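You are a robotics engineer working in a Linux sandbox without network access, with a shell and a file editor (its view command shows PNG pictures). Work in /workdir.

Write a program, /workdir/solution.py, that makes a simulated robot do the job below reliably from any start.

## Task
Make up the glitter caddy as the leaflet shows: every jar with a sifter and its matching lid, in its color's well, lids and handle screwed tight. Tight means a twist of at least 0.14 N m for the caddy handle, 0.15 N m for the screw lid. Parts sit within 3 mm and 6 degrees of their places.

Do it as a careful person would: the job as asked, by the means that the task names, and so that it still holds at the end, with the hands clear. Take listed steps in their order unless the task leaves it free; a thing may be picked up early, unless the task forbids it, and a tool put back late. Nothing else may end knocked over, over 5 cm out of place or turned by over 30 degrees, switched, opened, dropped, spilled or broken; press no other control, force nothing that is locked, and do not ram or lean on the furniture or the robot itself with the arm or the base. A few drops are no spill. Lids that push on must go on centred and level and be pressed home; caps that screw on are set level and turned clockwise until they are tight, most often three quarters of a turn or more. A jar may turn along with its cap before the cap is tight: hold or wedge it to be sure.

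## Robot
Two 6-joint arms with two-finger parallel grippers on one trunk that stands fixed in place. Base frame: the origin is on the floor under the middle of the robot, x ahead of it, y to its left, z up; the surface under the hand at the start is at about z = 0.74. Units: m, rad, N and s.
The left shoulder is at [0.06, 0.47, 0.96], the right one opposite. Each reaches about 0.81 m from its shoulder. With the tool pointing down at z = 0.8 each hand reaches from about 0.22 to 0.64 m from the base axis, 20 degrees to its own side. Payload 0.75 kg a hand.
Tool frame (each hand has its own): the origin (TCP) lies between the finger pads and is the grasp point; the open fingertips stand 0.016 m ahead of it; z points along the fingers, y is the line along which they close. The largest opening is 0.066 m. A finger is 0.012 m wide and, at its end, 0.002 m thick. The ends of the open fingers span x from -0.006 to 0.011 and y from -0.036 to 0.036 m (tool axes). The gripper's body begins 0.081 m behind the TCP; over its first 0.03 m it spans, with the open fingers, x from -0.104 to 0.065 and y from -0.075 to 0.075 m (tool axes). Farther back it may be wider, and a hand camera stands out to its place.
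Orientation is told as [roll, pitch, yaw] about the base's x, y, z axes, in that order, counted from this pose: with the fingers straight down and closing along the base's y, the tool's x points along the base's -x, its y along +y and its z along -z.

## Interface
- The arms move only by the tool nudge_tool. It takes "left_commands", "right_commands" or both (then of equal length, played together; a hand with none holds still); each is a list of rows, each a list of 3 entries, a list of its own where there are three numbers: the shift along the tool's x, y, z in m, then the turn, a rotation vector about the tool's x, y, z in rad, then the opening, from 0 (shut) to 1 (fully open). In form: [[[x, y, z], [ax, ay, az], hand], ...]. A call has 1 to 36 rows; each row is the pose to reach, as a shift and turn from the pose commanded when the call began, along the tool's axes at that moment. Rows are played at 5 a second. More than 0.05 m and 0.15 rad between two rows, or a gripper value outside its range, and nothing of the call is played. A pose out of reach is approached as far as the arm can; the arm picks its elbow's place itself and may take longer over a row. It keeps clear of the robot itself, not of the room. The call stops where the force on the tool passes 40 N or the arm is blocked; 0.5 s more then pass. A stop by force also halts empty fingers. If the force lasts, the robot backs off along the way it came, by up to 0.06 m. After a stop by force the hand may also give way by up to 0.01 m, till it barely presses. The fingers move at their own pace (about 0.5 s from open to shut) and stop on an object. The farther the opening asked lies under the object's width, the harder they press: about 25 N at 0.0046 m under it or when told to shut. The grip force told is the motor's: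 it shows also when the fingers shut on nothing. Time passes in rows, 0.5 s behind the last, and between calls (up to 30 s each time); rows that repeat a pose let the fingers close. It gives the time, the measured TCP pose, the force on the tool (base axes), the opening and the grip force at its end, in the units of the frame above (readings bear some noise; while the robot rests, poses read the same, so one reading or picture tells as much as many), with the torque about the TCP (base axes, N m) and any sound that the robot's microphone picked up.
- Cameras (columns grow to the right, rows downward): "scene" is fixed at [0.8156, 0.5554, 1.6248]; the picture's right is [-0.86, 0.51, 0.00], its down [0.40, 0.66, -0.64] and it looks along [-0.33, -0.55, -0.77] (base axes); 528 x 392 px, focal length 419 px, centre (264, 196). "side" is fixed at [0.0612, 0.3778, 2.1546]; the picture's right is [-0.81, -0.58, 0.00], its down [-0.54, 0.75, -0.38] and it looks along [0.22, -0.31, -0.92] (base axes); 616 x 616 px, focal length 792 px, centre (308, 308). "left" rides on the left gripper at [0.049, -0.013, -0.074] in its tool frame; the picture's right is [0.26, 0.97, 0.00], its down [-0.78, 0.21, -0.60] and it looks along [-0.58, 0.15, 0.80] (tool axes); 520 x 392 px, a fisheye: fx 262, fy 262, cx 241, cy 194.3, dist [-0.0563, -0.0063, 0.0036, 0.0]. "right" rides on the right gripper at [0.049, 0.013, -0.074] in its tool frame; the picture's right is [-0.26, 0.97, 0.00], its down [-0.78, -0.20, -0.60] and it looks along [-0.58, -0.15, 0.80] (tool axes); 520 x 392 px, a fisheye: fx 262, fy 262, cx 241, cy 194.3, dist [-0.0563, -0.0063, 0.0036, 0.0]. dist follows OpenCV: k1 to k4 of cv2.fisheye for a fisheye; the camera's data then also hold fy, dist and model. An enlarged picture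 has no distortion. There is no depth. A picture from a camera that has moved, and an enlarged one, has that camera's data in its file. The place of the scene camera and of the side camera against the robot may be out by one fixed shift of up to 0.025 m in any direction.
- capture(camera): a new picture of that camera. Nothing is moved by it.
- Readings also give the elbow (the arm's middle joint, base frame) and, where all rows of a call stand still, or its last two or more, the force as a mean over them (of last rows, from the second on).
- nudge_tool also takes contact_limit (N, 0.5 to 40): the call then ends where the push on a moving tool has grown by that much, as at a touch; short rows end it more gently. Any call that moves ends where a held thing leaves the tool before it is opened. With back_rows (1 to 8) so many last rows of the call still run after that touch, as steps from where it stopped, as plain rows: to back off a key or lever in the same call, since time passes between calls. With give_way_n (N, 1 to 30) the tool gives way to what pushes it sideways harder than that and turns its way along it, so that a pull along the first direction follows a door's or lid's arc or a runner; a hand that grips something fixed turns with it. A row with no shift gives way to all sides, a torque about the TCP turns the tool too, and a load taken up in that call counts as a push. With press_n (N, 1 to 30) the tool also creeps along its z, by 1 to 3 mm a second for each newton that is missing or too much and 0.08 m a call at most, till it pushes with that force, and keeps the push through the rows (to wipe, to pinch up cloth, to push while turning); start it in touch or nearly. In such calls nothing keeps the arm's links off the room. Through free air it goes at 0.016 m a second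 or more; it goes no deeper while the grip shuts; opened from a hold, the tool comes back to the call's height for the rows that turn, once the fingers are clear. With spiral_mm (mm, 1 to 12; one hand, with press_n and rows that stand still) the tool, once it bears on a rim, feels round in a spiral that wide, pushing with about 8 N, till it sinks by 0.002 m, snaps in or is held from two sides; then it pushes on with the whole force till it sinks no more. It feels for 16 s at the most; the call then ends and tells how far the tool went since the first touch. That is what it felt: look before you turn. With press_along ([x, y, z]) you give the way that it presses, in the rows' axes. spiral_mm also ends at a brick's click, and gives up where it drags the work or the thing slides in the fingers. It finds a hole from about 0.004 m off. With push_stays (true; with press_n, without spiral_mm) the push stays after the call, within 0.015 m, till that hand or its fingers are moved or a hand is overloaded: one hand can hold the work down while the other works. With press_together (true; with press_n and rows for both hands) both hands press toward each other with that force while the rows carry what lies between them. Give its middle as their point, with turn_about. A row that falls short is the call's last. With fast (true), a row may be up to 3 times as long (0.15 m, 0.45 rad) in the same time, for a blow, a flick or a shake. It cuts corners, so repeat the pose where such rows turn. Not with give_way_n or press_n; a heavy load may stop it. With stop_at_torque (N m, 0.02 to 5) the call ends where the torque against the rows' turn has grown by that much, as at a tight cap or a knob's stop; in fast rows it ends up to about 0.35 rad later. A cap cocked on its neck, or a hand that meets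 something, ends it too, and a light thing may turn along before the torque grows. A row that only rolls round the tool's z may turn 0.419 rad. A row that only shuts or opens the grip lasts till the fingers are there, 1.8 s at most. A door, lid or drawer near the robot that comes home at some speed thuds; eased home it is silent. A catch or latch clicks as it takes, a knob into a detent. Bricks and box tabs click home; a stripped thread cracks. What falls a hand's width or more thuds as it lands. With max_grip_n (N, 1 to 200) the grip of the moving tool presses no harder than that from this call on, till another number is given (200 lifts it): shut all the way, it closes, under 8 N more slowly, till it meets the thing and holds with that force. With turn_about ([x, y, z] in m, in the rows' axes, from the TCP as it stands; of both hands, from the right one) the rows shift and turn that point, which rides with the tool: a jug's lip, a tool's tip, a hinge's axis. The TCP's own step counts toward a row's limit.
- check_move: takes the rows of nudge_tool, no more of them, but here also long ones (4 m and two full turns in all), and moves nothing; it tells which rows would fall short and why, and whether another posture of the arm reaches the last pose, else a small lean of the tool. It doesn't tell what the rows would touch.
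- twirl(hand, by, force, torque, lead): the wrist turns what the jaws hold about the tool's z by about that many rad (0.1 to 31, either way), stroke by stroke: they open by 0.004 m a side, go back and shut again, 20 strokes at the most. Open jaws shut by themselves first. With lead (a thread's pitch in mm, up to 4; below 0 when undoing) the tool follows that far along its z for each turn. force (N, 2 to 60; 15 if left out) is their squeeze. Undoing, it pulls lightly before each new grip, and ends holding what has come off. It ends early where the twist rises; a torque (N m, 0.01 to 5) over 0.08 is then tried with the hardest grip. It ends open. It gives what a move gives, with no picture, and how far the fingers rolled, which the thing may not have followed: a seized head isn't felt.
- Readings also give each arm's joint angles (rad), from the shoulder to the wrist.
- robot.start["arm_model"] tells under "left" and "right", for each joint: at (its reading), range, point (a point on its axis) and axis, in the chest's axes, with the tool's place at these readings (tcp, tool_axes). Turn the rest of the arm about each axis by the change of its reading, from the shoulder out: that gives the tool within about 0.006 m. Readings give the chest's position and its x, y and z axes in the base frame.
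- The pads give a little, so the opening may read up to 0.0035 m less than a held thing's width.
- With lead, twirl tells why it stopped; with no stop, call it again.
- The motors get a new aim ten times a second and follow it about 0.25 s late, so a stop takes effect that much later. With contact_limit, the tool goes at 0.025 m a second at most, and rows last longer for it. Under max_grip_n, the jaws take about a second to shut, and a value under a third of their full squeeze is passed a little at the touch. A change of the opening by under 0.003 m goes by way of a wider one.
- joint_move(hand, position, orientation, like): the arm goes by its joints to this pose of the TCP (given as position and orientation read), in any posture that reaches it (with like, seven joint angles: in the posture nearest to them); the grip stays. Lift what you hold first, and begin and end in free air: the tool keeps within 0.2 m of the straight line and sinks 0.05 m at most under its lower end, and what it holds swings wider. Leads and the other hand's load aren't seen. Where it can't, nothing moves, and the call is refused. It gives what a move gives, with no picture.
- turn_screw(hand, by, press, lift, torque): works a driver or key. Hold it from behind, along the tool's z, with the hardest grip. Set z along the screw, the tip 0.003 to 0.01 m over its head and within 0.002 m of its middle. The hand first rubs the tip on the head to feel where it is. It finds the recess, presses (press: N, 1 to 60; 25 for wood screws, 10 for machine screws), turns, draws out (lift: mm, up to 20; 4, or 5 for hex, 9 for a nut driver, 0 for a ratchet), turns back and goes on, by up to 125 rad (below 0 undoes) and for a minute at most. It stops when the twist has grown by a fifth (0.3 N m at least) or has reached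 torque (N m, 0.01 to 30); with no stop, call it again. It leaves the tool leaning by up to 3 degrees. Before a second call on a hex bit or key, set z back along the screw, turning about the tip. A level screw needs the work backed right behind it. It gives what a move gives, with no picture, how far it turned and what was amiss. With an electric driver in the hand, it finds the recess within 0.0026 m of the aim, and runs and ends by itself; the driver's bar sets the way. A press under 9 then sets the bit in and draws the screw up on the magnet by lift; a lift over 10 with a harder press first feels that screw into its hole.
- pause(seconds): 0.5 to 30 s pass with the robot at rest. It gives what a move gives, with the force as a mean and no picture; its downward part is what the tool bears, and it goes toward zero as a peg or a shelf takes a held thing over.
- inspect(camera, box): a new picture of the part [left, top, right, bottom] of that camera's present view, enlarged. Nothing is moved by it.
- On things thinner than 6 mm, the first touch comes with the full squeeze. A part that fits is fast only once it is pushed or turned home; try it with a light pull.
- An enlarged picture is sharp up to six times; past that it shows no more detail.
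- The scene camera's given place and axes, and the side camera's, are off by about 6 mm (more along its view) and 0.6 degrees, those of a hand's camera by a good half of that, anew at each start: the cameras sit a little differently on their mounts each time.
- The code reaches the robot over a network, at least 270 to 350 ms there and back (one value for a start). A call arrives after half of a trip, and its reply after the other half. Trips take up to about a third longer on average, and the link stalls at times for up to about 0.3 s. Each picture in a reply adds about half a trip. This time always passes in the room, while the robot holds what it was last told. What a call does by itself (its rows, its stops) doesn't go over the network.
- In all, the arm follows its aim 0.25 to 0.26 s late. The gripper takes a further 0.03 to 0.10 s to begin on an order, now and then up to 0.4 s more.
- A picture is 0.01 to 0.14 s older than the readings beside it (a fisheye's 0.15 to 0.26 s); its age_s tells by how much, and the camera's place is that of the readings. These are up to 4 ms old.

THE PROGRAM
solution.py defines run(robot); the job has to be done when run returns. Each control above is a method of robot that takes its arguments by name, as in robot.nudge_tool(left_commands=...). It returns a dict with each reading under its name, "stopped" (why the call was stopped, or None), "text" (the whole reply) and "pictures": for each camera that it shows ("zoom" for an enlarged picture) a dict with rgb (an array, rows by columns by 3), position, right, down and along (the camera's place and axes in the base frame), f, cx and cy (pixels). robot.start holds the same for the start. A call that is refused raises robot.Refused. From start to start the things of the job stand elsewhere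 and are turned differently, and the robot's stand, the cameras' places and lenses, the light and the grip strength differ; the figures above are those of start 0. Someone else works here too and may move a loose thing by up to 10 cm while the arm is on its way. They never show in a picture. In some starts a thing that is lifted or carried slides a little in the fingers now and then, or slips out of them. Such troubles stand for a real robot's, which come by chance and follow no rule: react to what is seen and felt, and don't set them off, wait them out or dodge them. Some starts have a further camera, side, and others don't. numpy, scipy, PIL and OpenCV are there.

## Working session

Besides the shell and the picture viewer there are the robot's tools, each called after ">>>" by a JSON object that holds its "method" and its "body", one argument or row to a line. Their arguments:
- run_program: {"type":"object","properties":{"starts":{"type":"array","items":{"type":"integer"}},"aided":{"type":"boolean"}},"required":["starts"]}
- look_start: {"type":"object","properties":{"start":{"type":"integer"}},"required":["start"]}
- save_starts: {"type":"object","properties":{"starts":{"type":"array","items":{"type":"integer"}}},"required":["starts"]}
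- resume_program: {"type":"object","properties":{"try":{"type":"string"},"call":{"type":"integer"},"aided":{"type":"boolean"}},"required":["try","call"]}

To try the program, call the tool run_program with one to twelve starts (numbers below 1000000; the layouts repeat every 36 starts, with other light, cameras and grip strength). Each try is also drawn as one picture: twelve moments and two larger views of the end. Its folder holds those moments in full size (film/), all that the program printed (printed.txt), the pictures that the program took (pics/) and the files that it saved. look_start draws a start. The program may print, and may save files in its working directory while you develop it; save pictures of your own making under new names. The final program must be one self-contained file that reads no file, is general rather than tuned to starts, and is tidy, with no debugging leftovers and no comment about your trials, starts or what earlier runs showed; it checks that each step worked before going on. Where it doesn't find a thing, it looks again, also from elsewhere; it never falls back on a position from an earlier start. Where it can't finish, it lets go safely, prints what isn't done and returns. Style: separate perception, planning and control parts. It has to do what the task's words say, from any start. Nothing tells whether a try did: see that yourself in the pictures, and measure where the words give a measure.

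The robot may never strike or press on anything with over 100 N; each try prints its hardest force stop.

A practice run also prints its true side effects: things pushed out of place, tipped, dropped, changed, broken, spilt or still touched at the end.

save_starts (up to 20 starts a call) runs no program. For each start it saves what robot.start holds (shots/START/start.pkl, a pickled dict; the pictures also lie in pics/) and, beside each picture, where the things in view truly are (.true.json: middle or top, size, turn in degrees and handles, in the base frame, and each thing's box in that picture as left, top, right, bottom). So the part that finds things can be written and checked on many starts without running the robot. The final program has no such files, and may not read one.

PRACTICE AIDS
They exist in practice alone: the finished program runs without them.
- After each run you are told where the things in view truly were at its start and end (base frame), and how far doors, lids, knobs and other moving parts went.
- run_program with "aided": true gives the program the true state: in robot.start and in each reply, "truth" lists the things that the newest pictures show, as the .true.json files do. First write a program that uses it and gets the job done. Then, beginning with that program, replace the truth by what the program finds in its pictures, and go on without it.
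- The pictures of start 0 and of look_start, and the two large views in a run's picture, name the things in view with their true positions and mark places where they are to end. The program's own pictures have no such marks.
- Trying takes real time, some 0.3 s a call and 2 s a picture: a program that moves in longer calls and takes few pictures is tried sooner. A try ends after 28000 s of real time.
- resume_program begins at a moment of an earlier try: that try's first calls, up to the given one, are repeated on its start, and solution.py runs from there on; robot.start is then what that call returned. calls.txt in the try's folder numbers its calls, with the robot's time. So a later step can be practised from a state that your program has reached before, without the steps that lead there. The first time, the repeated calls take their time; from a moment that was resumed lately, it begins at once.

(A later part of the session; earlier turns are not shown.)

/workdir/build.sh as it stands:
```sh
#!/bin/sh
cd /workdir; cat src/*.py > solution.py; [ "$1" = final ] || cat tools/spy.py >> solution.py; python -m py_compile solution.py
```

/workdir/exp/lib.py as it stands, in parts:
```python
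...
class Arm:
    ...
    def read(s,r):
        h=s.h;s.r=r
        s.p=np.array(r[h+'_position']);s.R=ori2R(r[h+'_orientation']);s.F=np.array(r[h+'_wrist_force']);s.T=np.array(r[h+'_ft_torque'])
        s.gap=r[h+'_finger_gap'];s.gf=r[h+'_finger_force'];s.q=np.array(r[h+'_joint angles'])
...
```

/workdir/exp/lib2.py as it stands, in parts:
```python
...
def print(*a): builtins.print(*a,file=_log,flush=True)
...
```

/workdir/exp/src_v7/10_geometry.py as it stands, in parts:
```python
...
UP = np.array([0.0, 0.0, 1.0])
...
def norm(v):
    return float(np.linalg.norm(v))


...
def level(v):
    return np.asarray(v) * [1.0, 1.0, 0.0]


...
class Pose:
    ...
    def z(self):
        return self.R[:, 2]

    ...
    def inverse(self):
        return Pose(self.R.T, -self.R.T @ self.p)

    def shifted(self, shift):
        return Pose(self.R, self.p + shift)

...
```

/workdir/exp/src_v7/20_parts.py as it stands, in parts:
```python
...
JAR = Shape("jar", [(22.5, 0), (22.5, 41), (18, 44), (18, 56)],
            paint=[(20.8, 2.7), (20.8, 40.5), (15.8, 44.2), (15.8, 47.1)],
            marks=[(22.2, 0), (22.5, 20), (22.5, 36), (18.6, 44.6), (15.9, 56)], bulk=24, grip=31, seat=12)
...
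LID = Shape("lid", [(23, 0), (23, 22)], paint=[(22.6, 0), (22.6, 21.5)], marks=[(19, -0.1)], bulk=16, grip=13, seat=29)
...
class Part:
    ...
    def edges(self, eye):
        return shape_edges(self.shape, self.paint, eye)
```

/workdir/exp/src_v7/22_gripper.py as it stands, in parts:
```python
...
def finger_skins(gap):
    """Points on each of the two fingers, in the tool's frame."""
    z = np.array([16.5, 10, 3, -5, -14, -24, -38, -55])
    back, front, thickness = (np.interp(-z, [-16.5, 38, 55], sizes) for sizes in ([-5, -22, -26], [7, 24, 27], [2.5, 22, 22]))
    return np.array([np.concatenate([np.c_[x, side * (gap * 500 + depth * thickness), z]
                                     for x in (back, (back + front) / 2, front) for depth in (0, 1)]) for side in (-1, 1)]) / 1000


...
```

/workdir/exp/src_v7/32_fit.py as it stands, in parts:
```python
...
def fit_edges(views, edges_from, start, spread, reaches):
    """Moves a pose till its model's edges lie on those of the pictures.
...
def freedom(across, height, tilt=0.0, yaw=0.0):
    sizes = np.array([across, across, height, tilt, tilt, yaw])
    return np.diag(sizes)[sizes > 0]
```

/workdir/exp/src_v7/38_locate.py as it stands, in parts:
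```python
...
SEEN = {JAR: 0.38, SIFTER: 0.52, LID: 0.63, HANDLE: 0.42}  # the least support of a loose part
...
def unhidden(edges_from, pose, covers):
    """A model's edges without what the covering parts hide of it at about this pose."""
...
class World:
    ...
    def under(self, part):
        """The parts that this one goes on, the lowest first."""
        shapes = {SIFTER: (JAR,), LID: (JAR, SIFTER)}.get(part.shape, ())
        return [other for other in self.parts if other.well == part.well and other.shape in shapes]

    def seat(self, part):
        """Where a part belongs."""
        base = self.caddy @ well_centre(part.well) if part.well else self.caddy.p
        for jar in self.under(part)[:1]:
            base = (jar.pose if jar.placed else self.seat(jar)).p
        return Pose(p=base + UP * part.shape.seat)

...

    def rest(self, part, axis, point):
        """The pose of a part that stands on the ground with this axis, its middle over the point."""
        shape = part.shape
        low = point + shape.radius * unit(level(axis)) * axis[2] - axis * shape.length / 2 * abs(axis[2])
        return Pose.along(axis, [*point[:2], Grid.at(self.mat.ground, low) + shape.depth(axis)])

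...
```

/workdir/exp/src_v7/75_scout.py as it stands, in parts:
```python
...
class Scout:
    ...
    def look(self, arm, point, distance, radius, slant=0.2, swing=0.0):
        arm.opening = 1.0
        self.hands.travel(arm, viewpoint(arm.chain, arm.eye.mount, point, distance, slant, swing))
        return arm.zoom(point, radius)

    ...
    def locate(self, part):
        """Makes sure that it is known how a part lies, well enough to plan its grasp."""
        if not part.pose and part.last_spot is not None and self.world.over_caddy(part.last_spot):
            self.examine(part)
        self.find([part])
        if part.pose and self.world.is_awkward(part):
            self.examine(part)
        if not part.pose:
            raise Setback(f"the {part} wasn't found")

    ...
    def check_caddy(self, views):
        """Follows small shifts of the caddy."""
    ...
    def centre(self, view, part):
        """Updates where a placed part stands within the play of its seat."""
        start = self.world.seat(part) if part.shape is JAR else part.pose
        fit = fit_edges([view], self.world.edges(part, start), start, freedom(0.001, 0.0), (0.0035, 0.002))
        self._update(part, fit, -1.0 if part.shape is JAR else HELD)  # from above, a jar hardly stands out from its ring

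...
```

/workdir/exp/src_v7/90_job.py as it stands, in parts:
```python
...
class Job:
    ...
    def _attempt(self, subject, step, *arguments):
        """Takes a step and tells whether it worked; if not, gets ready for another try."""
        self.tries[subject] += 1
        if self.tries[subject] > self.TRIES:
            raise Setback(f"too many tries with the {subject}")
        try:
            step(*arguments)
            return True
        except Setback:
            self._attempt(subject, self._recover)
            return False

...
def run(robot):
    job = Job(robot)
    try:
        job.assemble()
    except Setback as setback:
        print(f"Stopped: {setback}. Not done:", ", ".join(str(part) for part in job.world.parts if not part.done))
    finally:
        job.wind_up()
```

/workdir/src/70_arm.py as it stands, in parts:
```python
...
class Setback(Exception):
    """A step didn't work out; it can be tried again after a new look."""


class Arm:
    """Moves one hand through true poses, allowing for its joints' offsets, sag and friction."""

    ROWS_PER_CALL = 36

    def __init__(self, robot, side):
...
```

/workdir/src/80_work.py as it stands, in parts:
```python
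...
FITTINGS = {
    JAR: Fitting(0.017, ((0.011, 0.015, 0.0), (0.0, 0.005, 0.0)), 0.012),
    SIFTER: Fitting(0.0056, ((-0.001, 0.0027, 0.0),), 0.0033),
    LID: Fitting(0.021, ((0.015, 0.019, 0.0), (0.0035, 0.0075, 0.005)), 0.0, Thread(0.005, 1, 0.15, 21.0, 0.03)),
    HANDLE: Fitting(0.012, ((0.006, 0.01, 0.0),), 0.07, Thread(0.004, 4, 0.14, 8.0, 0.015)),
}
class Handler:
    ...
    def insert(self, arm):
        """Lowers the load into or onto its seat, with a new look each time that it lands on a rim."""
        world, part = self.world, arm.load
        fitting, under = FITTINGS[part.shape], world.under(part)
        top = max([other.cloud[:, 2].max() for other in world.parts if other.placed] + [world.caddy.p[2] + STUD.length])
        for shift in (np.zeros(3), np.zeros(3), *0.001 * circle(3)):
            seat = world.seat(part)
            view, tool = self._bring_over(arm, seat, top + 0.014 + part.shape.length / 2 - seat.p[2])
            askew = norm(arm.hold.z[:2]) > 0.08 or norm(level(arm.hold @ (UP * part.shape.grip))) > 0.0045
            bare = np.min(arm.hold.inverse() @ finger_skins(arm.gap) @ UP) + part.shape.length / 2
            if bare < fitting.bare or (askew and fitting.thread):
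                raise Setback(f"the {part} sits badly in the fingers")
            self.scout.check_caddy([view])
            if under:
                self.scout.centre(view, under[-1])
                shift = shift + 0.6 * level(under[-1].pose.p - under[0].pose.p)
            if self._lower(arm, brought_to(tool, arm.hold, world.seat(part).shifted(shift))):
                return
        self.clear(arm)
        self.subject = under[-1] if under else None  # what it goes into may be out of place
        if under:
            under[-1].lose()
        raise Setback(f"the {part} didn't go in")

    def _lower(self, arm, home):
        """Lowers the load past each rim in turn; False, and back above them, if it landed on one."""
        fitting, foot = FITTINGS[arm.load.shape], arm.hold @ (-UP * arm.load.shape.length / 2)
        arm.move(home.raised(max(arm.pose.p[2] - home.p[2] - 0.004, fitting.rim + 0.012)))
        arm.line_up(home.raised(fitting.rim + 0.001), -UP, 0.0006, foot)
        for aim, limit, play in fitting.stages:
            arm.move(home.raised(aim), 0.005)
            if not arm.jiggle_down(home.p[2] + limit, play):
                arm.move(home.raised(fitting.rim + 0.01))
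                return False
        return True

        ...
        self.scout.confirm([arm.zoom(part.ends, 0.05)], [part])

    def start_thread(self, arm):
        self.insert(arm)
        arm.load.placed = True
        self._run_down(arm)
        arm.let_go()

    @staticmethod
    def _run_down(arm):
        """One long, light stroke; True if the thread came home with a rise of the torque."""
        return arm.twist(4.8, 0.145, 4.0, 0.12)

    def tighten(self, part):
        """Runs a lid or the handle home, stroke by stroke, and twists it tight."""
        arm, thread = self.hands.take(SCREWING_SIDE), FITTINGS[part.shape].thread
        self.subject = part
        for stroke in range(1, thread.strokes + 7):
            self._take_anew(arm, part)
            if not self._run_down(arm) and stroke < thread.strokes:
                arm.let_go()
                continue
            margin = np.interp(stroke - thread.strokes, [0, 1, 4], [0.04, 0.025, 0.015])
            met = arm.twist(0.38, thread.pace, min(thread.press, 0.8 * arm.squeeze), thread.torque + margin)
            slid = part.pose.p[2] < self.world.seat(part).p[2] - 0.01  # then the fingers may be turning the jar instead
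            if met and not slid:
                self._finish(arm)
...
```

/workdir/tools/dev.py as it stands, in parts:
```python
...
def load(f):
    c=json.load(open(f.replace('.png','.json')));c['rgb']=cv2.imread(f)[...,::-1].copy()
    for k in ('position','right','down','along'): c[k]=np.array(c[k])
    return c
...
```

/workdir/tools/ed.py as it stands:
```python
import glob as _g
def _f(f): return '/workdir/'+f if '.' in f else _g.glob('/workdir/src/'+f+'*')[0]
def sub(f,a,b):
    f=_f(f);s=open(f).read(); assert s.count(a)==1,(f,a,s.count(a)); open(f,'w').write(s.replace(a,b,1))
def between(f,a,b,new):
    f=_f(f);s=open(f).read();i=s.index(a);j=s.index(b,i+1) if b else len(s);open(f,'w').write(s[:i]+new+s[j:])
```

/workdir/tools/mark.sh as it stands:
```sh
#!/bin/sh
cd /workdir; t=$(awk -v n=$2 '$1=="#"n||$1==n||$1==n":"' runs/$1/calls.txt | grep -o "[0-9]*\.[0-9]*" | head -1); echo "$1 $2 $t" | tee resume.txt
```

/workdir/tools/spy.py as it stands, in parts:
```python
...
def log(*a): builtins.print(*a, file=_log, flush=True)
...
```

```bash
cd /workdir; grep -n "TEST\|SETBACK\|STEP" runs/051_start758/log.txt | head -40;  awk '/TEST hanging/{f=1} f{print; n++} n>70{exit}' runs/051_start758/log.txt | cut -c1-170
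```

```text
1:STEP #361 find first look
2:STEP #361 transfer lid for the purple well
28:TEST hanging 0.1559919650714552
44:TEST 0 landed 8.9 jiggles 1 True [ 0.  -0.5  2.5]
51:TEST hanging 0.6493069893691792
53:SETBACK #396 the sifter for the purple well isn't where it was sup 0.87 vis 0.77
54:STEP #396 _recover lid for the purple well
59:SETBACK #400 the lid for the purple well slipped out of the fingers sup 0.95 vis 0.53
60:STEP #400 _recover lid for the purple well
97:STEP #412 transfer sifter for the purple well
236:SETBACK #475 the sifter for the purple well wasn't found sup 0.37 vis 1.66
237:STEP #475 _recover sifter for the purple well
271:STEP #483 transfer sifter for the purple well
287:SETBACK #490 the sifter for the purple well wasn't found sup 0.00 vis 0.00
288:STEP #490 _recover sifter for the purple well
320:STEP #498 transfer sifter for the purple well
501:SETBACK #574 the sifter for the purple well wasn't found sup 0.05 vis 2.19
502:STEP #574 _recover sifter for the purple well
535:STEP #582 transfer sifter for the purple well
714:STEP #674 transfer sifter for the purple well
730:SETBACK #680 the sifter for the purple well wasn't found sup 0.00 vis 0.00
731:STEP #680 _recover sifter for the purple well
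760:STEP #688 transfer sifter for the purple well
897:SETBACK #751 the sifter for the purple well wasn't found sup 0.38 vis 1.62
898:STEP #751 _recover sifter for the purple well
925:STEP #759 transfer sifter for the purple well
1045:SETBACK #823 the sifter for the purple well wasn't found sup 0.37 vis 1.66
1046:STEP #823 _recover sifter for the purple well
1070:STEP #831 transfer sifter for the purple well
1189:SETBACK #894 the sifter for the purple well wasn't found sup 0.36 vis 1.69
1190:STEP #894 _recover sifter for the purple well
1216:STEP #902 transfer sifter for the purple well
1337:SETBACK #966 the sifter for the purple well wasn't found sup 0.36 vis 1.69
1338:STEP #966 _recover sifter for the purple well
1362:STEP #974 transfer sifter for the purple well
1481:SETBACK #1037 the sifter for the purple well wasn't found sup 0.37 vis 1.68
1482:STEP #1037 _recover sifter for the purple well
1508:STEP #1045 transfer sifter for the purple well
1630:SETBACK #1109 the sifter for the purple well wasn't found sup 0.36 vis 1.71
1631:STEP #1109 _recover sifter for the purple well
TEST hanging 0.1559919650714552
 caddy sup 0.87 vis 0.74 step [-0.5  0.7  0.   0.1] 
 centre sifter sup 0.87 vis 0.74 off seat [-0.6 -0.2  0. ] 
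  #380 nudge r 4  t733 [354.6 -17.9 852.5] q6 -2.75 F [-6 -9  0] Tz -0.01 gap 43.7/33  
  #381 nudge r 2  t734 [356.4 -16.4 850.1] q6 -2.76 F [-3 -6  1] Tz -0.04 gap 43.7/32  
  #382 nudge r 3  t736 [356.  -16.6 847.9] q6 -2.76 F [1 2 2] Tz 0.07 gap 43.7/32  
  #383 nudge r 2  t737 [354.2 -16.8 845.5] q6 -2.75 F [0 0 2] Tz 0.04 gap 43.7/32  
  #384 nudge r 2  t739 [353.5 -16.6 843.4] q6 -2.75 F [-5 -7  1] Tz 0.02 gap 43.7/33  
  #385 nudge r 2  t740 [355.8 -16.3 843.4] q6 -2.76 F [-3 -4  1] Tz -0.01 gap 43.7/33  
  #386 nudge r 2  t741 [355.9 -16.3 843.1] q6 -2.76 F [3 4 2] Tz 0.02 gap 43.7/33  
  #387 nudge r 2  t742 [354.5 -18.  840.3] q6 -2.75 F [3 5 0] Tz 0.02 gap 43.7/32  
 lined [-0.5 -1.3 -1.4]
  #388 nudge r 5  t744 [354.1 -16.8 834.4] q6 -2.76 F [-1 -1  2] Tz 0.00 gap 43.7/33  
  #389 nudge r 5  t746 [352.5 -19.2 830.1] q6 -2.75 F [ 6  8 -3] Tz -0.04 gap 43.7/33  
  #390 nudge r 8  t749 [353.7 -17.4 828.7] q6 -2.76 F [-4 -6  8] Tz 0.06 gap 43.4/32  
  #391 nudge r 12  t752 [355.  -17.3 822.2] q6 -2.76 F [ 5 10  6] Tz 0.01 gap 43.2/32  
TEST 0 landed 8.9 jiggles 1 True [ 0.  -0.5  2.5]
  #392 nudge r 6 {'press': 6.0} t754 [354.3 -17.2 821.8] q6 -3.05 F [ 3  8 10] Tz -0.08 gap 43.2/32  ['right hand out of reach, approached as far as the arm can: row 6 (r
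  #393 joint r 0  t755 [353.9 -17.7 822. ] q6 -3.05 F [-3 -3 -2] Tz -0.05 gap 43.2/32  
  #394 nudge r 5  t757 [353.3 -18.3 847.3] q6 -2.76 F [ 0  3 -5] Tz 0.05 gap 43.2/32  
  #395 nudge r 4  t759 [326.9 -23.3 848.1] q6 -2.72 F [4 5 1] Tz 0.03 gap 43.2/31  
  #396 zoom ['_insert', '_bring_over']
 hold sup 0.93 vis 0.53 grip pt [-2.9 -0.3  5.6] ax [ 2.9 -0.7] [323.9 -24.4 840.4] ax[-0.4  0. ] 
TEST hanging 0.6493069893691792
 caddy sup 0.87 vis 0.77 step [ 0.  -0.1  0.   0.1] 
SETBACK #396 the sifter for the purple well isn't where it was sup 0.87 vis 0.77
STEP #396 _recover lid for the purple well
  #397 nudge r 4  t761 [326.1 -25.3 862.7] q6 -2.72 F [ 1  3 -5] Tz -0.02 gap 43.2/31  
  #398 zoom ['clear', 'check_hold']
 hold sup 0.95 vis 0.53 grip pt [-2.7 -0.4  5. ] ax [ 3.  -0.7] [323.5 -26.2 855.9] ax[-0.3  0.5] 
  #399 nudge r 10  t765 [ 358.5 -240.8  811. ] q6 -2.61 F [-2 -2  0] Tz -0.04 gap 0.0/24 stopped in row 10 (right hand): the held thing left the tool; the commanded pose 
SETBACK #400 the lid for the purple well slipped out of the fingers sup 0.95 vis 0.53
STEP #400 _recover lid for the purple well
  #401 joint r 0  t768 [ 358.4 -240.5  811.2] q6 -2.61 F [0 0 2] Tz -0.06 gap 0.0/24  
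  #402 nudge r 2  t770 [ 358.8 -240.6  810.9] q6 -2.61 F [2 2 1] Tz 0.01 gap 17.9/0  
  #403 nudge r 6  t772 [ 357.3 -242.3  866. ] q6 -2.59 F [ 2  0 -5] Tz -0.03 gap 17.9/0  
  #404 nudge r 14  t776 [ 377.4 -103.   948.8] q6 -0.49 F [-5 -6 -2] Tz 0.02 gap 65.8/0  
  #405 nudge r 5  t777 [369.7 -80.4 965.3] q6 -0.06 F [-6 -8 -3] Tz 0.01 gap 65.8/0  
  #406 zoom ['find_caddy_again', 'look']
 caddy sup 0.86 vis 1.00 step [23.6 66.5  0.  33.6] 
  #407 nudge r 9  t781 [ 338.5 -327.7  941.7] q6 -1.33 F [6 2 1] Tz 0.07 gap 65.8/0  
  #408 zoom ['_views_round', 'look']
  #409 nudge r 10  t784 [ 364.  -224.3  962.3] q6 -0.05 F [-5 -5 -3] Tz -0.02 gap 65.8/0  
  #410 zoom ['_views_round', 'look']
  #411 nudge r 10  t788 [ 269.8 -221.1  943.6] q6 1.21 F [4 4 0] Tz -0.08 gap 65.8/0  
  #412 zoom ['_views_round', 'look']
  # loose pink lid 0.50 vis 2.6 [ 294.6 -244.3  758.4] ax[-6.5  1.7]
  # loose pink lid 0.33 vis 2.9 [ 324.3 -195.4  832.5] ax[ 8.3 11.8]
  # loose pink lid 0.60 vis 1.0 [ 298.7 -187.7  817.1] ax[-23.   16.7]
  # loose pink lid 0.30 vis 1.8 [ 307.  -107.4  769.6] ax[-15.1  16.9]
  # loose pink lid 0.37 vis 3.0 [ 315.8 -190.9  779.6] ax[0. 0.]
  # loose purple lid 0.25 vis 2.6 [ 308.7 -243.7  759.3] ax[0. 0.]
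  # loose purple lid 0.37 vis 2.3 [ 347.6 -238.3  767.3] ax[0. 0.]
  # loose purple lid 0.43 vis 1.7 [ 293.8 -128.1  813.2] ax[ -4.3 -31.8]
  # loose purple lid 0.28 vis 2.8 [ 315.1 -185.7  823.9] ax[ 3.3 10.4]
  # loose purple lid 0.51 vis 2.0 [ 311.  -120.7  781.4] ax[-18.9  10.7]
  # loose white sifter 0.00 vis 0.0 [459. -48. 762.] ax[0. 0.]
  # loose white sifter 0.00 vis 0.0 [240. 354. 785.] ax[0. 0.]
  # loose white sifter 0.22 vis 0.7 [ 208.6 -172.2  757.9] ax[10.  -0.4  0.9]
  # loose white sifter 0.00 vis 0.0 [231. 438. 762.] ax[0. 0.]
  # loose white sifter 0.00 vis 0.0 [243. 312. 785.] ax[0. 0.]
  # loose white sifter 0.00 vis 0.0 [351.7 -18.  817.3] ax[0. 0.]
  # loose white sifter 0.00 vis 0.0 [ 321. -120.  762.] ax[0. 0.]
  # loose white sifter 0.41 vis 1.6 [ 394.2 -113.3  786. ] ax[-10. -33.]
  # loose white sifter 0.37 vis 2.0 [363.8 -75.4 767.7] ax[ 6.6 -3.7  6.5]
  # loose white sifter 0.00 vis 0.0 [ 314.1 -112.7  790. ] ax[0. 0.]
ROUND pink lid None 
ROUND purple lid None 
ROUND white sifter None 
STEP #412 transfer sifter for the purple well
  #413 nudge r 15  t822 [ 343.6  -93.6 1077.2] q6 -0.70 F [-8 -9 -6] Tz -0.06 gap 65.8/0  
```

```bash
cd /workdir && cat > /tmp/e.py <<'EOF'
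exec(open('/workdir/tools/ed.py').read())
sub('80_','''            if under:
                self.scout.centre(view, under[-1])
''','''            if part.shape is LID and world.hangs_on(part, view, fitting.thread.catch):
                under[0].pose = world.seat(under[0])  # the thread caught as the lid was drawn back: both go into the well
            elif under:
                self.scout.centre(view, under[-1])
''')
sub('38_','''    def rest(self, part, axis, point):
''','''    def hangs_on(self, lid, view, slack):
        """Whether the view shows a held lid's jar hanging under it rather than standing in its well."""
        jar, sifter = self.under(lid)
        pose = lid.pose.shifted(-(LID.seat + slack) * lid.pose.z)
        hanging = fit_edges([view], unhidden(jar.edges, pose, [lid]), pose, freedom(0.001, 0.001, 0.02), (0.0035, 0.002))
        standing = fit_edges([view], self.edges(sifter, sifter.pose), sifter.pose, freedom(0.002, 0.0), (0.005, 0.0035, 0.002))
        return hanging.support > max(standing.support + 0.15, SEEN[JAR])

    def rest(self, part, axis, point):
''')
sub('70_','''    """A step didn't work out; it can be tried again after a new look."""
''','''    """A step didn't work out; it can be tried again after a new look."""
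    penalty = 0  # further tries that it uses up


class Missing(Setback):
    """A search of the whole table was in vain."""
    penalty = 6
''')
sub('75_','''            raise Setback(f"the {part} wasn't found")''','''            raise Missing(f"the {part} wasn't found")''')
sub('90_','''        except Setback:
            self._attempt(subject, self._recover)''','''        except Setback as setback:
            self.tries[subject] += setback.penalty
            self._attempt(subject, self._recover)''')
EOF
python /tmp/e.py && cat > hook.py <<'EOF'
Job.TRIES = 1
_jd = Arm.jiggle_down; _k = [0]
def _j(arm, height, play):
    ok = _jd(arm, height, play)
    if play:
        _k[0] += 1; log('TEST', _k[0], ok)
        return ok and _k[0] > 2
    return ok
Arm.jiggle_down = _j
EOF
./build.sh && tools/mark.sh 050_start758 361
```

```text
050_start758 361 693.2
```

>>> {"method": "resume_program", "body": {
  "try": "050_start758",
  "call": 361
}}

```text
start 758: the program ran to its end; ended at 782 s after 48 calls; force stops 1, the hardest at 44 N; side effects: caddy jar purple is still touched; caddy lid purple is still touched; picture: runs/052_start758/film.png
truly, at the start (base frame, m): caddy base middle [0.502, 0.011, 0.765], turned 100.0 degrees; sifter middle [0.58, 0.373, 0.756], turned 78.0 degrees; sealed glitter jar middle [0.475, 0.305, 0.776], turned -1.0 degrees; sifter middle [0.538, 0.194, 0.756], turned 125.0 degrees; sealed glitter jar middle [0.328, 0.178, 0.776], turned -64.0 degrees; sifter middle [0.341, 0.101, 0.756], turned 8.0 degrees; sealed glitter jar middle [0.375, 0.429, 0.776], turned -102.0 degrees; sifter middle [0.275, -0.097, 0.752], turned -19.0 degrees; sealed glitter jar middle [0.549, 0.277, 0.776], turned 96.0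 degrees; sifter middle [0.478, -0.355, 0.756], turned -11.0 degrees; sealed glitter jar middle [0.316, 0.291, 0.776], turned -147.0 degrees; caddy handle middle [0.585, -0.206, 0.804], turned -2.0 degrees; screw lid middle [0.304, -0.197, 0.759], turned -91.0 degrees; screw lid middle [0.678, -0.254, 0.751], turned 163.0 degrees; screw lid middle [0.457, -0.251, 0.759], turned 124.0 degrees; screw lid middle [0.516, -0.441, 0.756], turned -22.0 degrees
truly, at the end (base frame, m): caddy base middle [0.366, -0.16, 0.765], turned 125.0 degrees; sifter middle [0.318, -0.19, 0.812], turned 39.0 degrees; sealed glitter jar middle [0.318, -0.191, 0.782], turned -27.0 degrees; sealed glitter jar middle [0.391, -0.216, 0.782], turned -177.0 degrees; sealed glitter jar middle [0.432, -0.156, 0.782], turned 118.0 degrees; sifter middle [0.391, -0.216, 0.812], turned -16.0 degrees; sealed glitter jar middle [0.392, -0.096, 0.782], turned 68.0 degrees; sifter middle [0.432, -0.157, 0.812], turned 45.0 degrees; sealed glitter jar middle [0.353, -0.472, 0.986], turned 21.0 degrees; caddy handle middle [0.585, -0.206, 0.804], turned -2.0 degrees; screw lid middle [0.3, -0.249, 0.759], turned -121.0 degrees; screw lid middle [0.678, -0.254, 0.751], turned 163.0 degrees; screw lid middle [0.457, -0.251, 0.759], turned 124.0 degrees; screw lid middle [0.392, -0.096, 0.811], turned 91.0 degrees; screw lid middle [0.355, -0.473, 1.018], turned 164.0 degrees; purple fabric square middle [0.507, 0.764, 0.759], its own corners [[0.407, 0.774, 0.741], [0.485, 0.745, 0.741], [0.603, 0.699, 0.741], [0.532, 0.747, 0.765]], 22% lying open
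Stopped: too many tries with the lid for the purple well. Not done: lid for the pink well, lid for the gold well, lid for the green well, lid for the purple well, handle
done 11/16, calls 408, pictures 11, cpu 6 s, setbacks 5
```

```bash
cd /workdir; sed -n '24,200p' runs/052_start758/log.txt | cut -c1-200
```

```text
  #377 nudge r 16  t727 [ 415.4 -194.8  873. ] q6 -1.65 F [-6 -3  0] Tz -0.05 gap 43.7/33  
  #378 nudge r 13  t731 [326.1 -23.  854.3] q6 -2.70 F [0 1 3] Tz 0.00 gap 43.7/33  
  #379 zoom ['insert', '_bring_over']
 hold sup 0.88 vis 0.48 grip pt [-0.9 -0.2  5.9] ax [ 0.8 -0.8] [325.3 -23.5 846.2] ax[-1.6 -0.4] 
 caddy sup 0.86 vis 0.73 step [-0.3  0.9  0.   0. ] 
 centre sifter sup 0.86 vis 0.73 off seat [-0.6 -0.1  0. ] 
  #380 nudge r 4  t734 [352.4 -18.7 850.2] q6 -2.75 F [-6 -9  1] Tz 0.03 gap 43.7/33  
  #381 nudge r 2  t735 [353.4 -17.2 849.5] q6 -2.75 F [-5 -8  1] Tz 0.06 gap 43.7/33  
  #382 nudge r 2  t736 [352.9 -17.7 845.6] q6 -2.75 F [2 3 2] Tz 0.07 gap 43.7/33  
 lined [0.  0.2 4.7]
  #383 nudge r 6  t738 [352.9 -18.8 833.3] q6 -2.75 F [1 1 2] Tz -0.02 gap 43.7/33  
  #384 nudge r 5  t740 [352.9 -18.8 822.7] q6 -2.75 F [0 0 6] Tz -0.05 gap 43.7/34  
TEST 1 True
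  #385 nudge r 5  t742 [351.3 -19.8 846.6] q6 -2.75 F [ 2  2 -5] Tz 0.01 gap 43.4/33  
  #386 nudge r 4  t744 [327.  -25.4 847.5] q6 -2.72 F [3 5 0] Tz 0.04 gap 43.4/33  
  #387 zoom ['insert', '_bring_over']
 hold sup 0.91 vis 0.55 grip pt [-1.1 -0.3  5.9] ax [ 2.7 -0.9] [325.9 -25.5 839.7] ax[-1.6 -0.2] 
 caddy sup 0.86 vis 0.69 step [-0.1 -0.1  0.   0. ] 
  #388 nudge r 4  t746 [353.9 -19.8 851.3] q6 -2.76 F [-6 -9  0] Tz 0.01 gap 43.4/32  
  #389 nudge r 2  t748 [354.5 -17.8 848.6] q6 -2.76 F [-7 -8  0] Tz 0.06 gap 43.4/32  
  #390 nudge r 2  t749 [355.1 -18.9 844.6] q6 -2.76 F [4 7 0] Tz -0.02 gap 43.4/33  
  #391 nudge r 2  t750 [355.  -19.3 844.2] q6 -2.76 F [4 6 0] Tz 0.00 gap 43.4/32  
  #392 nudge r 3  t751 [354.5 -18.6 844.7] q6 -2.76 F [-6 -8 -1] Tz 0.02 gap 43.4/33  
 lined [-0.3 -0.2  3.8]
  #393 nudge r 5  t753 [354.8 -18.5 834.3] q6 -2.77 F [-1  1  3] Tz -0.01 gap 43.4/33  
  #394 nudge r 5  t755 [354.8 -18.5 822.8] q6 -2.77 F [4 7 9] Tz -0.05 gap 43.4/33  
TEST 2 True
  #395 nudge r 5  t757 [353.9 -20.7 845.8] q6 -2.76 F [ 2  2 -4] Tz 0.00 gap 43.4/33  
  #396 nudge r 4  t759 [328.2 -23.7 847.7] q6 -2.73 F [2 5 1] Tz 0.01 gap 43.4/33  
  #397 zoom ['insert', '_bring_over']
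 hold sup 0.95 vis 0.54 grip pt [-1.2 -0.3  5.9] ax [ 4.7 -1. ] [326.9 -24.  839.9] ax[-1.4 -0.4] 
SETBACK #397 the lid for the purple well sits badly in the fingers sup 0.95 vis 0.54
STEP #397 _recover lid for the purple well
SETBACK #397 too many tries with the lid for the purple well sup 0.95 vis 0.54
  #398 nudge r 4  t761 [327.5 -25.2 863.4] q6 -2.73 F [ 1  2 -5] Tz -0.02 gap 43.4/32  
  #399 zoom ['clear', 'check_hold']
 hold sup 0.93 vis 0.55 grip pt [-1.  -0.3  5.6] ax [ 4.6 -1. ] [326.1 -25.1 856.1] ax[-1.2  0.1] 
  #400 nudge r 10  t765 [ 360.4 -202.3  856. ] q6 -2.65 F [-1  0  0] Tz -0.04 gap 43.2/31 stopped in row 10 (right hand): the force on the tool passed its limit at 44 N (the readings are from after th
SETBACK #401 stopped in row 10 (right hand): the force on the tool passed its limit at 44 N (the readings are from after the stop); the commanded pose is now the measured one sup 0.93 vis 0.55
  #402 joint r 0  t768 [ 360.3 -202.8  856.3] q6 -2.64 F [0 0 0] Tz -0.01 gap 43.2/31  
  #403 nudge r 4  t769 [ 357.9 -205.2  870.8] q6 -2.64 F [ 1  0 -6] Tz -0.05 gap 43.2/32  
  #404 zoom ['clear', 'check_hold']
 hold sup 0.78 vis 0.35 grip pt [-2.1 -0.3 -4.8] ax [ 2.3 -1.2] [ 356.1 -205.1  873.5] ax[-0.6 -4.2] 
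SETBACK #404 there is no place to put the lid for the purple well down sup 0.78 vis 0.35
  #405 nudge r 4  t773 [ 358.1 -205.1  889.2] q6 -2.64 F [ 0  0 -5] Tz -0.02 gap 43.2/32  
  #406 zoom ['clear', 'check_hold']
 hold sup 0.65 vis 0.30 grip pt [-1.9 -0.5 -5. ] ax [ 2.5 -1.2] [ 356.5 -204.5  892.3] ax[-0.9 -4.3] 
SETBACK #406 there is no place to put the lid for the purple well down sup 0.65 vis 0.30
  #407 nudge r 14  t778 [ 390.9 -365.3  965.8] q6 -1.13 F [ 7  2 -1] Tz -0.05 gap 43.2/32  
  #408 nudge r 12  t782 [ 358.5 -469.9 1016.2] q6 -0.07 F [ 5  0 -2] Tz -0.01 gap 43.2/31  
```

```bash
cd /workdir && cat > /tmp/e.py <<'EOF'
exec(open('/workdir/tools/ed.py').read())
between('80_','''            askew = norm(arm.hold.z[:2]) > 0.08''','''                self.scout.centre(view, under[-1])
''','''            self.scout.check_caddy([view])
            if part.shape is LID and world.hangs_on(part, view, fitting.thread.catch):
                under[0].pose = world.seat(under[0])  # the thread caught as the lid was drawn back: both go into the well
            elif self._holds_badly(arm):
                raise Setback(f"the {part} sits badly in the fingers")
            elif under:
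''')
sub('80_','''    def _lower(self, arm, home):
''','''    @staticmethod
    def _holds_badly(arm):
        """Whether the load is too far askew for its thread, or so deep in the fingers that they would land first."""
        shape, fitting = arm.load.shape, FITTINGS[arm.load.shape]
        askew = norm(arm.hold.z[:2]) > 0.08 or norm(level(arm.hold @ (UP * shape.grip))) > 0.0045
        bare = np.min(arm.hold.inverse() @ finger_skins(arm.gap) @ UP) + shape.length / 2
        return bare < fitting.bare or (askew and fitting.thread is not None)

    @staticmethod
    def _lower(arm, home):
''')
EOF
python /tmp/e.py && ./build.sh && tools/mark.sh 050_start758 361
```

```text
050_start758 361 693.2
```

>>> {"method": "resume_program", "body": {
  "try": "050_start758",
  "call": 361
}}

```text
start 758: the program ran to its end; ended at 788 s after 46 calls; force stops 0; side effects: none; picture: runs/053_start758/film.png
truly, at the start (base frame, m): caddy base middle [0.502, 0.011, 0.765], turned 100.0 degrees; sifter middle [0.58, 0.373, 0.756], turned 78.0 degrees; sealed glitter jar middle [0.475, 0.305, 0.776], turned -1.0 degrees; sifter middle [0.538, 0.194, 0.756], turned 125.0 degrees; sealed glitter jar middle [0.328, 0.178, 0.776], turned -64.0 degrees; sifter middle [0.341, 0.101, 0.756], turned 8.0 degrees; sealed glitter jar middle [0.375, 0.429, 0.776], turned -102.0 degrees; sifter middle [0.275, -0.097, 0.752], turned -19.0 degrees; sealed glitter jar middle [0.549, 0.277, 0.776], turned 96.0 degrees; sifter middle [0.478, -0.355, 0.756], turned -11.0 degrees; sealed glitter jar middle [0.316, 0.291, 0.776], turned -147.0 degrees; caddy handle middle [0.585, -0.206, 0.804], turned -2.0 degrees; screw lid middle [0.304, -0.197, 0.759],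 turned -91.0 degrees; screw lid middle [0.678, -0.254, 0.751], turned 163.0 degrees; screw lid middle [0.457, -0.251, 0.759], turned 124.0 degrees; screw lid middle [0.516, -0.441, 0.756], turned -22.0 degrees
truly, at the end (base frame, m): caddy base middle [0.371, -0.077, 0.765], turned 98.0 degrees; sifter middle [0.316, -0.085, 0.812], turned 18.0 degrees; sealed glitter jar middle [0.315, -0.085, 0.782], turned -46.0 degrees; sealed glitter jar middle [0.366, -0.137, 0.782], turned 146.0 degrees; sealed glitter jar middle [0.431, -0.104, 0.782], turned 92.0 degrees; sifter middle [0.367, -0.138, 0.812], turned -59.0 degrees; sealed glitter jar middle [0.422, -0.031, 0.782], turned 43.0 degrees; sifter middle [0.43, -0.104, 0.812], turned 19.0 degrees; sealed glitter jar middle [0.35, -0.02, 0.782], turned 158.0 degrees; caddy handle middle [0.585, -0.206, 0.804], turned -2.0 degrees; screw lid middle [0.304, -0.197, 0.759], turned -91.0 degrees; screw lid middle [0.678, -0.254, 0.751], turned 163.0 degrees; screw lid middle [0.457, -0.251, 0.759], turned 124.0 degrees; screw lid middle [0.422, -0.031, 0.811], turned 66.0 degrees; screw lid middle [0.35, -0.02, 0.813], turned 98.0 degrees; purple fabric square middle [0.507, 0.764, 0.759], its own corners [[0.407, 0.774, 0.741], [0.485, 0.745, 0.741], [0.603, 0.699, 0.741], [0.532, 0.747, 0.765]], 22% lying open
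Stopped: enough. Not done: lid for the pink well, lid for the gold well, lid for the green well, lid for the purple well, handle
done 11/16, calls 406, pictures 8, cpu 3 s, setbacks 1
```

```bash
cd /workdir && rm hook.py && cat tools/twstat.py; python tools/twstat.py 047 048 050 2>&1 | cut -c1-170 | tail -130 | awk 'NR%1==0' | head -130
```

```text
import re,glob,sys,numpy as np
def vec(s): return np.array([float(x) for x in s.split()])
for run in sorted(sum([glob.glob('/workdir/runs/%s_*'%r) for r in sys.argv[1:]],[])):
    try: L=open(run+'/log.txt').read().replace('np.float64(','').split('\n')
    except: continue
    out='';prev=None
    for l in L:
        if l.startswith(' inserted') and out[-1:]!='|': out+=' |'
        m=re.search(r' t\d+ \[(.*?)\]',l)
        if not l.startswith('  #') or not m: continue
        p=vec(m.group(1));q=re.search(r"'press': ([\d.]+)\)?, 'stop_': ([\d.]+)",l)
        if q:
            r=re.search(r'stopped in row (\d+).*(torque|force)',l);g=re.search(r'gap [\d.]+/(\d+)',l).group(1)
            if float(q.group(1))>5: out+=' [p%.0f g%s T%s %s dz%.0f dxy%.0f]'%(float(q.group(1)),g,q.group(2)[1:],'r'+r.group(1)+r.group(2)[0]*(r.group(2)=='force') if r else 'NO',(p-prev)[2],np.linalg.norm((p-prev)[:2]))
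            else: out+=' s'+(r.group(1) if r else '')
        prev=p
    print(run[14:],out)
047_start365  | s s [p21 g33 T.19 r9 dz0 dxy5] | s s28 [p21 g33 T.19 r6 dz-1 dxy2] | s s [p21 g32 T.19 r8 dz-0 dxy2] | s s [p21 g32 T.19 r9 dz-1 dxy3] | s s [p21 g32 T.19
047_start378  | s s [p21 g32 T.19 NO dz-1 dxy6] s [p21 g32 T.18 r7 dz-0 dxy5] | s s [p21 g30 T.19 r14 dz-2 dxy5] | s s [p21 g34 T.19 r13 dz-1 dxy3] | s s [p21 g32 T.19 r6
047_start380  | s s [p21 g32 T.19 NO dz-1 dxy4] s [p21 g34 T.18 r8 dz-0 dxy4] | s s [p21 g29 T.19 NO dz-9 dxy7] s [p21 g33 T.18 r7 dz-1 dxy4] | s s [p21 g31 T.19 NO dz-10
047_start384  | s s [p21 g32 T.19 NO dz-0 dxy2] s [p21 g32 T.18 r6 dz0 dxy3] | s s [p21 g32 T.19 r14 dz-0 dxy4] | s s [p21 g32 T.19 r8 dz-1 dxy3] | s s [p21 g32 T.19 r7 d
047_start391  | s s [p21 g29 T.19 NO dz-10 dxy8] s [p21 g29 T.18 NO dz-15 dxy12] s [p21 g30 T.17 r10 dz-6 dxy6] | s s [p21 g29 T.19 NO dz-12 dxy6] s [p21 g32 T.18 r6 dz-1
047_start392  | s s [p21 g30 T.19 r12 dz-2 dxy4] | s s [p21 g33 T.19 r8 dz-0 dxy2] | s s [p21 g33 T.19 r5 dz-0 dxy1] | s s [p21 g32 T.19 r12 dz-2 dxy5] | s s [p21 g33 T.1
048_start720  | s s [p21 g26 T.19 NO dz-11 dxy8] s [p21 g32 T.18 r6 dz-1 dxy1] | s s27 [p21 g28 T.19 r14 dz-9 dxy5] s25 [p21 g32 T.18 r5 dz-0 dxy1] | s s [p21 g31 T.19 r1
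048_start723  | s s [p21 g32 T.19 r10 dz-1 dxy3] | s s [p21 g33 T.19 r6 dz-0 dxy1] | s s [p21 g33 T.19 r8 dz-1 dxy3] | s s [p21 g32 T.19 r5 dz-0 dxy1] | s s [p21 g30 T.19
048_start724  | s s [p21 g28 T.19 r11 dz-1 dxy4] | s s [p21 g27 T.19 NO dz-3 dxy5] s [p21 g25 T.18 NO dz-9 dxy6] s [p21 g28 T.17 r9 dz-0 dxy3] | s s [p21 g28 T.19 NO dz-1
048_start733  | s s [p21 g30 T.19 r8 dz-0 dxy4] | s s [p21 g27 T.19 NO dz-10 dxy7] s [p21 g30 T.18 r5 dz-0 dxy2] | s s [p21 g30 T.19 r14 dz-1 dxy5] | s s [p21 g28 T.19 NO
048_start743  |
048_start753  | s s [p21 g33 T.19 r10 dz-1 dxy3] | s s [p21 g33 T.19 r8 dz-0 dxy3] | s s [p21 g32 T.19 r9 dz-2 dxy3] | s s [p21 g32 T.19 NO dz-2 dxy4] s [p21 g33 T.18 r7 
050_start757  | s s [p21 g28 T.19 NO dz-15 dxy14] s29 [p21 g26 T.18 r11 dz-7 dxy5]
050_start758  | s s [p21 g33 T.19 NO dz-5 dxy6] s [p21 g31 T.18 r10 dz-7 dxy5] | s s [p21 g33 T.19 NO dz-6 dxy6] s [p21 g33 T.18 r5 dz-0 dxy2] | s s [p21 g29 T.19 r11 dz-
050_start762  | s s [p21 g24 T.19 r14 dz-8 dxy7] | s s [p21 g26 T.19 r12 dz-2 dxy4] | s s [p21 g27 T.19 NO dz-20 dxy12] s [p21 g27 T.18 r14 dz-12 dxy7] s [p21 g24 T.17 NO
050_start763  | s s [p21 g33 T.19 r10 dz-1 dxy4] | s s [p21 g33 T.19 r9 dz-0 dxy3] | s s [p21 g31 T.19 NO dz-2 dxy5] s [p21 g34 T.18 r6 dz-0 dxy1] | s s [p21 g33 T.19 r8 
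050_start764  | s s [p19 g21 T.19 NO dz-17 dxy13] s [p19 g24 T.18 r6 dz-0 dxy3] | s s [p18 g22 T.19 NO dz-7 dxy5] s [p19 g23 T.18 NO dz-17 dxy9] s7 [p19 g24 T.17 r14 dz-1
050_start765  | s s [p21 g26 T.19 NO dz-8 dxy7] s [p21 g29 T.18 NO dz-16 dxy12] s6 [p21 g27 T.17 r11 dz-7 dxy5] | s s [p21 g29 T.19 r8 dz-2 dxy3] | s s [p21 g27 T.19 NO d
```

```bash
cd /workdir && python tools/twstat.py 047 048 050 2>&1 | python -c "
import sys
for l in sys.stdin:
    p=l.split('|');print(p[0],[q.count('[p') for q in p[1:]])
    if '762' in p[0] or '764' in p[0]:
        for q in p[1:]:
            if q.count('[p')>3: print('   ',q)
"; awk '/^STEP #733/{f=1} f{print; n++} n>45{exit}' runs/050_start762/log.txt | cut -c1-230
```

```text
047_start365   [1, 1, 1, 1, 4, 1]
047_start378   [2, 1, 1, 1, 3, 1]
047_start380   [2, 2, 2, 2, 3, 1]
047_start384   [2, 1, 1, 1, 1, 1]
047_start391   [3, 2, 1, 2, 1, 1]
047_start392   [1, 1, 1, 1, 2, 1]
048_start720   [2, 2, 1, 2, 2, 1]
048_start723   [1, 1, 1, 1, 2, 1]
048_start724   [1, 3, 2, 2, 2, 1]
048_start733   [1, 2, 1, 2, 1, 1]
048_start743   [0]
048_start753   [1, 1, 1, 2, 1, 1]
050_start757   [2]
050_start758   [2, 2, 1, 1, 1, 1]
050_start762   [1, 1, 4, 19, 5, 1]
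     s s [p21 g27 T.19 NO dz-20 dxy12] s [p21 g27 T.18 r14 dz-12 dxy7] s [p21 g24 T.17 NO dz-11 dxy7] s25 [p21 g27 T.17 r9 dz-1 dxy1] 
     s s [p21 g27 T.19 NO dz-10 dxy5] s [p21 g24 T.18 r14 dz-9 dxy4] s [p21 g26 T.17 NO dz-10 dxy6] s [p21 g25 T.17 NO dz-10 dxy5] s [p21 g26 T.16 NO dz-9 dxy3] s [p21 g27 T.16 NO dz-15 dxy5] s [p21 g24 T.16 NO dz-11 dxy6] s [p21 g27 T.19 NO dz-17 dxy7] s [p21 g24 T.18 NO dz-20 dxy11] s [p21 g24 T.17 r12 dz-10 dxy6] s [p21 g23 T.17 r11 dz-15 dxy8] s [p21 g23 T.16 NO dz-15 dxy6] s [p21 g22 T.16 r11 dz-14 dxy9] s [p21 g27 T.16 NO dz-8 dxy5] s [p21 g24 T.19 NO dz-12 dxy7] s [p21 g24 T.18 NO dz-15 dxy6] s [p21 g25 T.17 NO dz-15 dxy6] s [p21 g24 T.17 NO dz-10 dxy5] s [p21 g27 T.16 r14 dz-3 dxy4] 
     s s [p21 g26 T.19 NO dz-10 dxy4] s [p21 g27 T.18 NO dz-16 dxy8] s [p20 g25 T.17 r13 dz-9 dxy3] s [p21 g26 T.17 NO dz-15 dxy8] s [p20 g26 T.16 r9 dz-3 dxy4] 
050_start763   [1, 1, 2, 1, 1, 1]
050_start764   [2, 6, 1, 2, 3, 1]
     s s [p18 g22 T.19 NO dz-7 dxy5] s [p19 g23 T.18 NO dz-17 dxy9] s7 [p19 g24 T.17 r14 dz-17 dxy6] s [p19 g23 T.17 NO dz-17 dxy10] s7 [p17 g23 T.16 r12 dz-14 dxy9] s [p19 g24 T.16 r6 dz-1 dxy3] 
050_start765   [3, 1, 2, 2, 1, 1]
STEP #733 _recover lid for the pink well
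  #734 nudge r 15  t1548 [ 399.7 -115.3  944.2] q6 0.58 F [-7 -7 -2] Tz 0.00 gap 65.9/0  
  #735 nudge r 6  t1550 [ 407.  -121.3  970.4] q6 0.03 F [-6 -8 -2] Tz -0.03 gap 65.9/0  
  #736 zoom ['find_caddy_again', 'look']
 caddy sup 0.84 vis 1.00 step [-1.5 -1.8  0.  -1.1] 
  #737 nudge r 10  t1554 [ 360.9 -210.5  948.3] q6 -1.16 F [6 4 1] Tz 0.07 gap 65.9/0  
  #738 zoom ['_views_round', 'look']
  #739 nudge r 10  t1557 [364.5 -98.4 970.9] q6 0.03 F [ -8 -10  -3] Tz 0.03 gap 65.9/0  
  #740 zoom ['_views_round', 'look']
  #741 nudge r 10  t1561 [ 268.6 -110.7  947.9] q6 1.21 F [3 8 0] Tz -0.06 gap 65.9/0  
  #742 zoom ['_views_round', 'look']
STEP #742 tighten lid for the pink well
  #743 nudge r 15  t1565 [ 320.9 -111.3  901. ] q6 -0.89 F [-4 -6 -1] Tz 0.04 gap 65.9/0  
  #744 nudge r 13  t1569 [ 362.9 -115.2  865.7] q6 -2.52 F [-3 -3  1] Tz -0.06 gap 65.9/0  
  #745 zoom ['tighten', '_take_anew']
 measure lid sup 0.84 vis 0.76 [-0.6  2.8 -0. ] ax[-0.8  0.7] 
  #746 nudge r 3  t1571 [ 365.2 -110.5  859.1] q6 -2.52 F [-5 -5  1] Tz 0.02 gap 65.9/0  
  #747 nudge r 4  t1573 [ 365.4 -110.   830.7] q6 -2.52 F [1 2 2] Tz -0.03 gap 65.9/0  
 lined [0.5 0.9 8. ]
  #748 nudge r 4  t1574 [ 365.6 -110.   822.1] q6 -2.52 F [1 2 2] Tz -0.04 gap 65.9/0  
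  #749 nudge r 2  t1576 [ 365.7 -110.2  821.3] q6 -2.52 F [ 0 -2  5] Tz 0.02 gap 44.2/27  
  #750 nudge r 35 {'press': 4.0, 'stop_': 0.12} t1586 [ 366.1 -110.   821.2] q6 2.26 F [2 2 8] Tz 0.07 gap 44.2/26  
  #751 joint r 0  t1587 [ 365.7 -110.   821.4] q6 2.26 F [-1 -1 -1] Tz 0.04 gap 44.2/26  
  #752 nudge r 14 {'press': 21.0, 'stop_': np.float64(0.19)} t1592 [ 366.5 -103.   804.5] q6 2.60 F [-5 -7 21] Tz 0.10 gap 41.9/27  
  #753 joint r 0  t1593 [ 366.5 -103.1  804.7] q6 2.61 F [-1  0  2] Tz 0.03 gap 41.6/27  
  #754 nudge r 2  t1595 [ 366.8 -102.7  804.7] q6 2.60 F [ 4  4 -1] Tz -0.04 gap 55.7/0  
  #755 nudge r 6  t1597 [ 365.1 -104.4  859.8] q6 2.61 F [ 1  0 -4] Tz -0.02 gap 55.7/0  
  #756 nudge r 15  t1601 [ 365.3 -109.3  864.1] q6 0.70 F [ 3  3 -3] Tz 0.00 gap 55.7/0  
  #757 nudge r 14  t1604 [ 365.1 -113.3  865.1] q6 -1.18 F [ 4  4 -2] Tz -0.04 gap 55.7/0  
  #758 nudge r 12  t1608 [ 364.7 -116.7  867.7] q6 -2.53 F [ 0 -1 -3] Tz -0.03 gap 55.7/0  
  #759 zoom ['tighten', '_take_anew']
 measure lid sup 0.84 vis 0.74 [ 0.2  3.3 -0.1] ax[-1.   0.4] 
  #760 nudge r 4  t1610 [ 365.5 -112.4  856.5] q6 -2.53 F [-5 -6  1] Tz 0.05 gap 63.7/0  
  #761 nudge r 4  t1612 [ 365.  -110.2  830.4] q6 -2.52 F [1 1 2] Tz -0.03 gap 63.7/0  
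 lined [-0.7  0.1  7.8]
  #762 nudge r 4  t1613 [ 365.3 -109.6  821.6] q6 -2.52 F [0 0 3] Tz -0.02 gap 63.7/0  
  #763 nudge r 2  t1615 [ 365.7 -109.8  821.3] q6 -2.52 F [-3 -2  5] Tz 0.03 gap 44.2/27  
  #764 nudge r 35 {'press': 4.0, 'stop_': 0.12} t1627 [ 365.6 -109.6  821.2] q6 2.26 F [0 0 7] Tz 0.08 gap 44.2/27  
  #765 joint r 0  t1628 [ 365.7 -109.8  821.2] q6 2.25 F [-1 -1  1] Tz 0.04 gap 44.2/27  
  #766 nudge r 14 {'press': 21.0, 'stop_': np.float64(0.18)} t1634 [368.4 -99.2 801.2] q6 2.59 F [-3 -2 21] Tz 0.13 gap 39.4/24  
  #767 joint r 0  t1635 [368.3 -99.1 801.3] q6 2.60 F [0 0 3] Tz -0.03 gap 39.4/23  
  #768 nudge r 2  t1636 [368.7 -98.7 801.3] q6 2.59 F [ 3  4 -1] Tz -0.04 gap 56.3/0  
  #769 nudge r 6  t1638 [ 366.3 -101.2  856.5] q6 2.59 F [ 0 -1 -4] Tz -0.02 gap 56.3/0  
  #770 nudge r 14  t1642 [ 367.5 -104.5  862.6] q6 0.71 F [ 5  7 -2] Tz 0.00 gap 56.3/0  
  #771 nudge r 14  t1646 [ 366.6 -108.5  864.4] q6 -1.19 F [ 2  3 -3] Tz 0.02 gap 56.3/0  
  #772 nudge r 12  t1649 [ 368.  -113.5  868.2] q6 -2.53 F [ 1  2 -3] Tz 0.02 gap 56.3/0  
```

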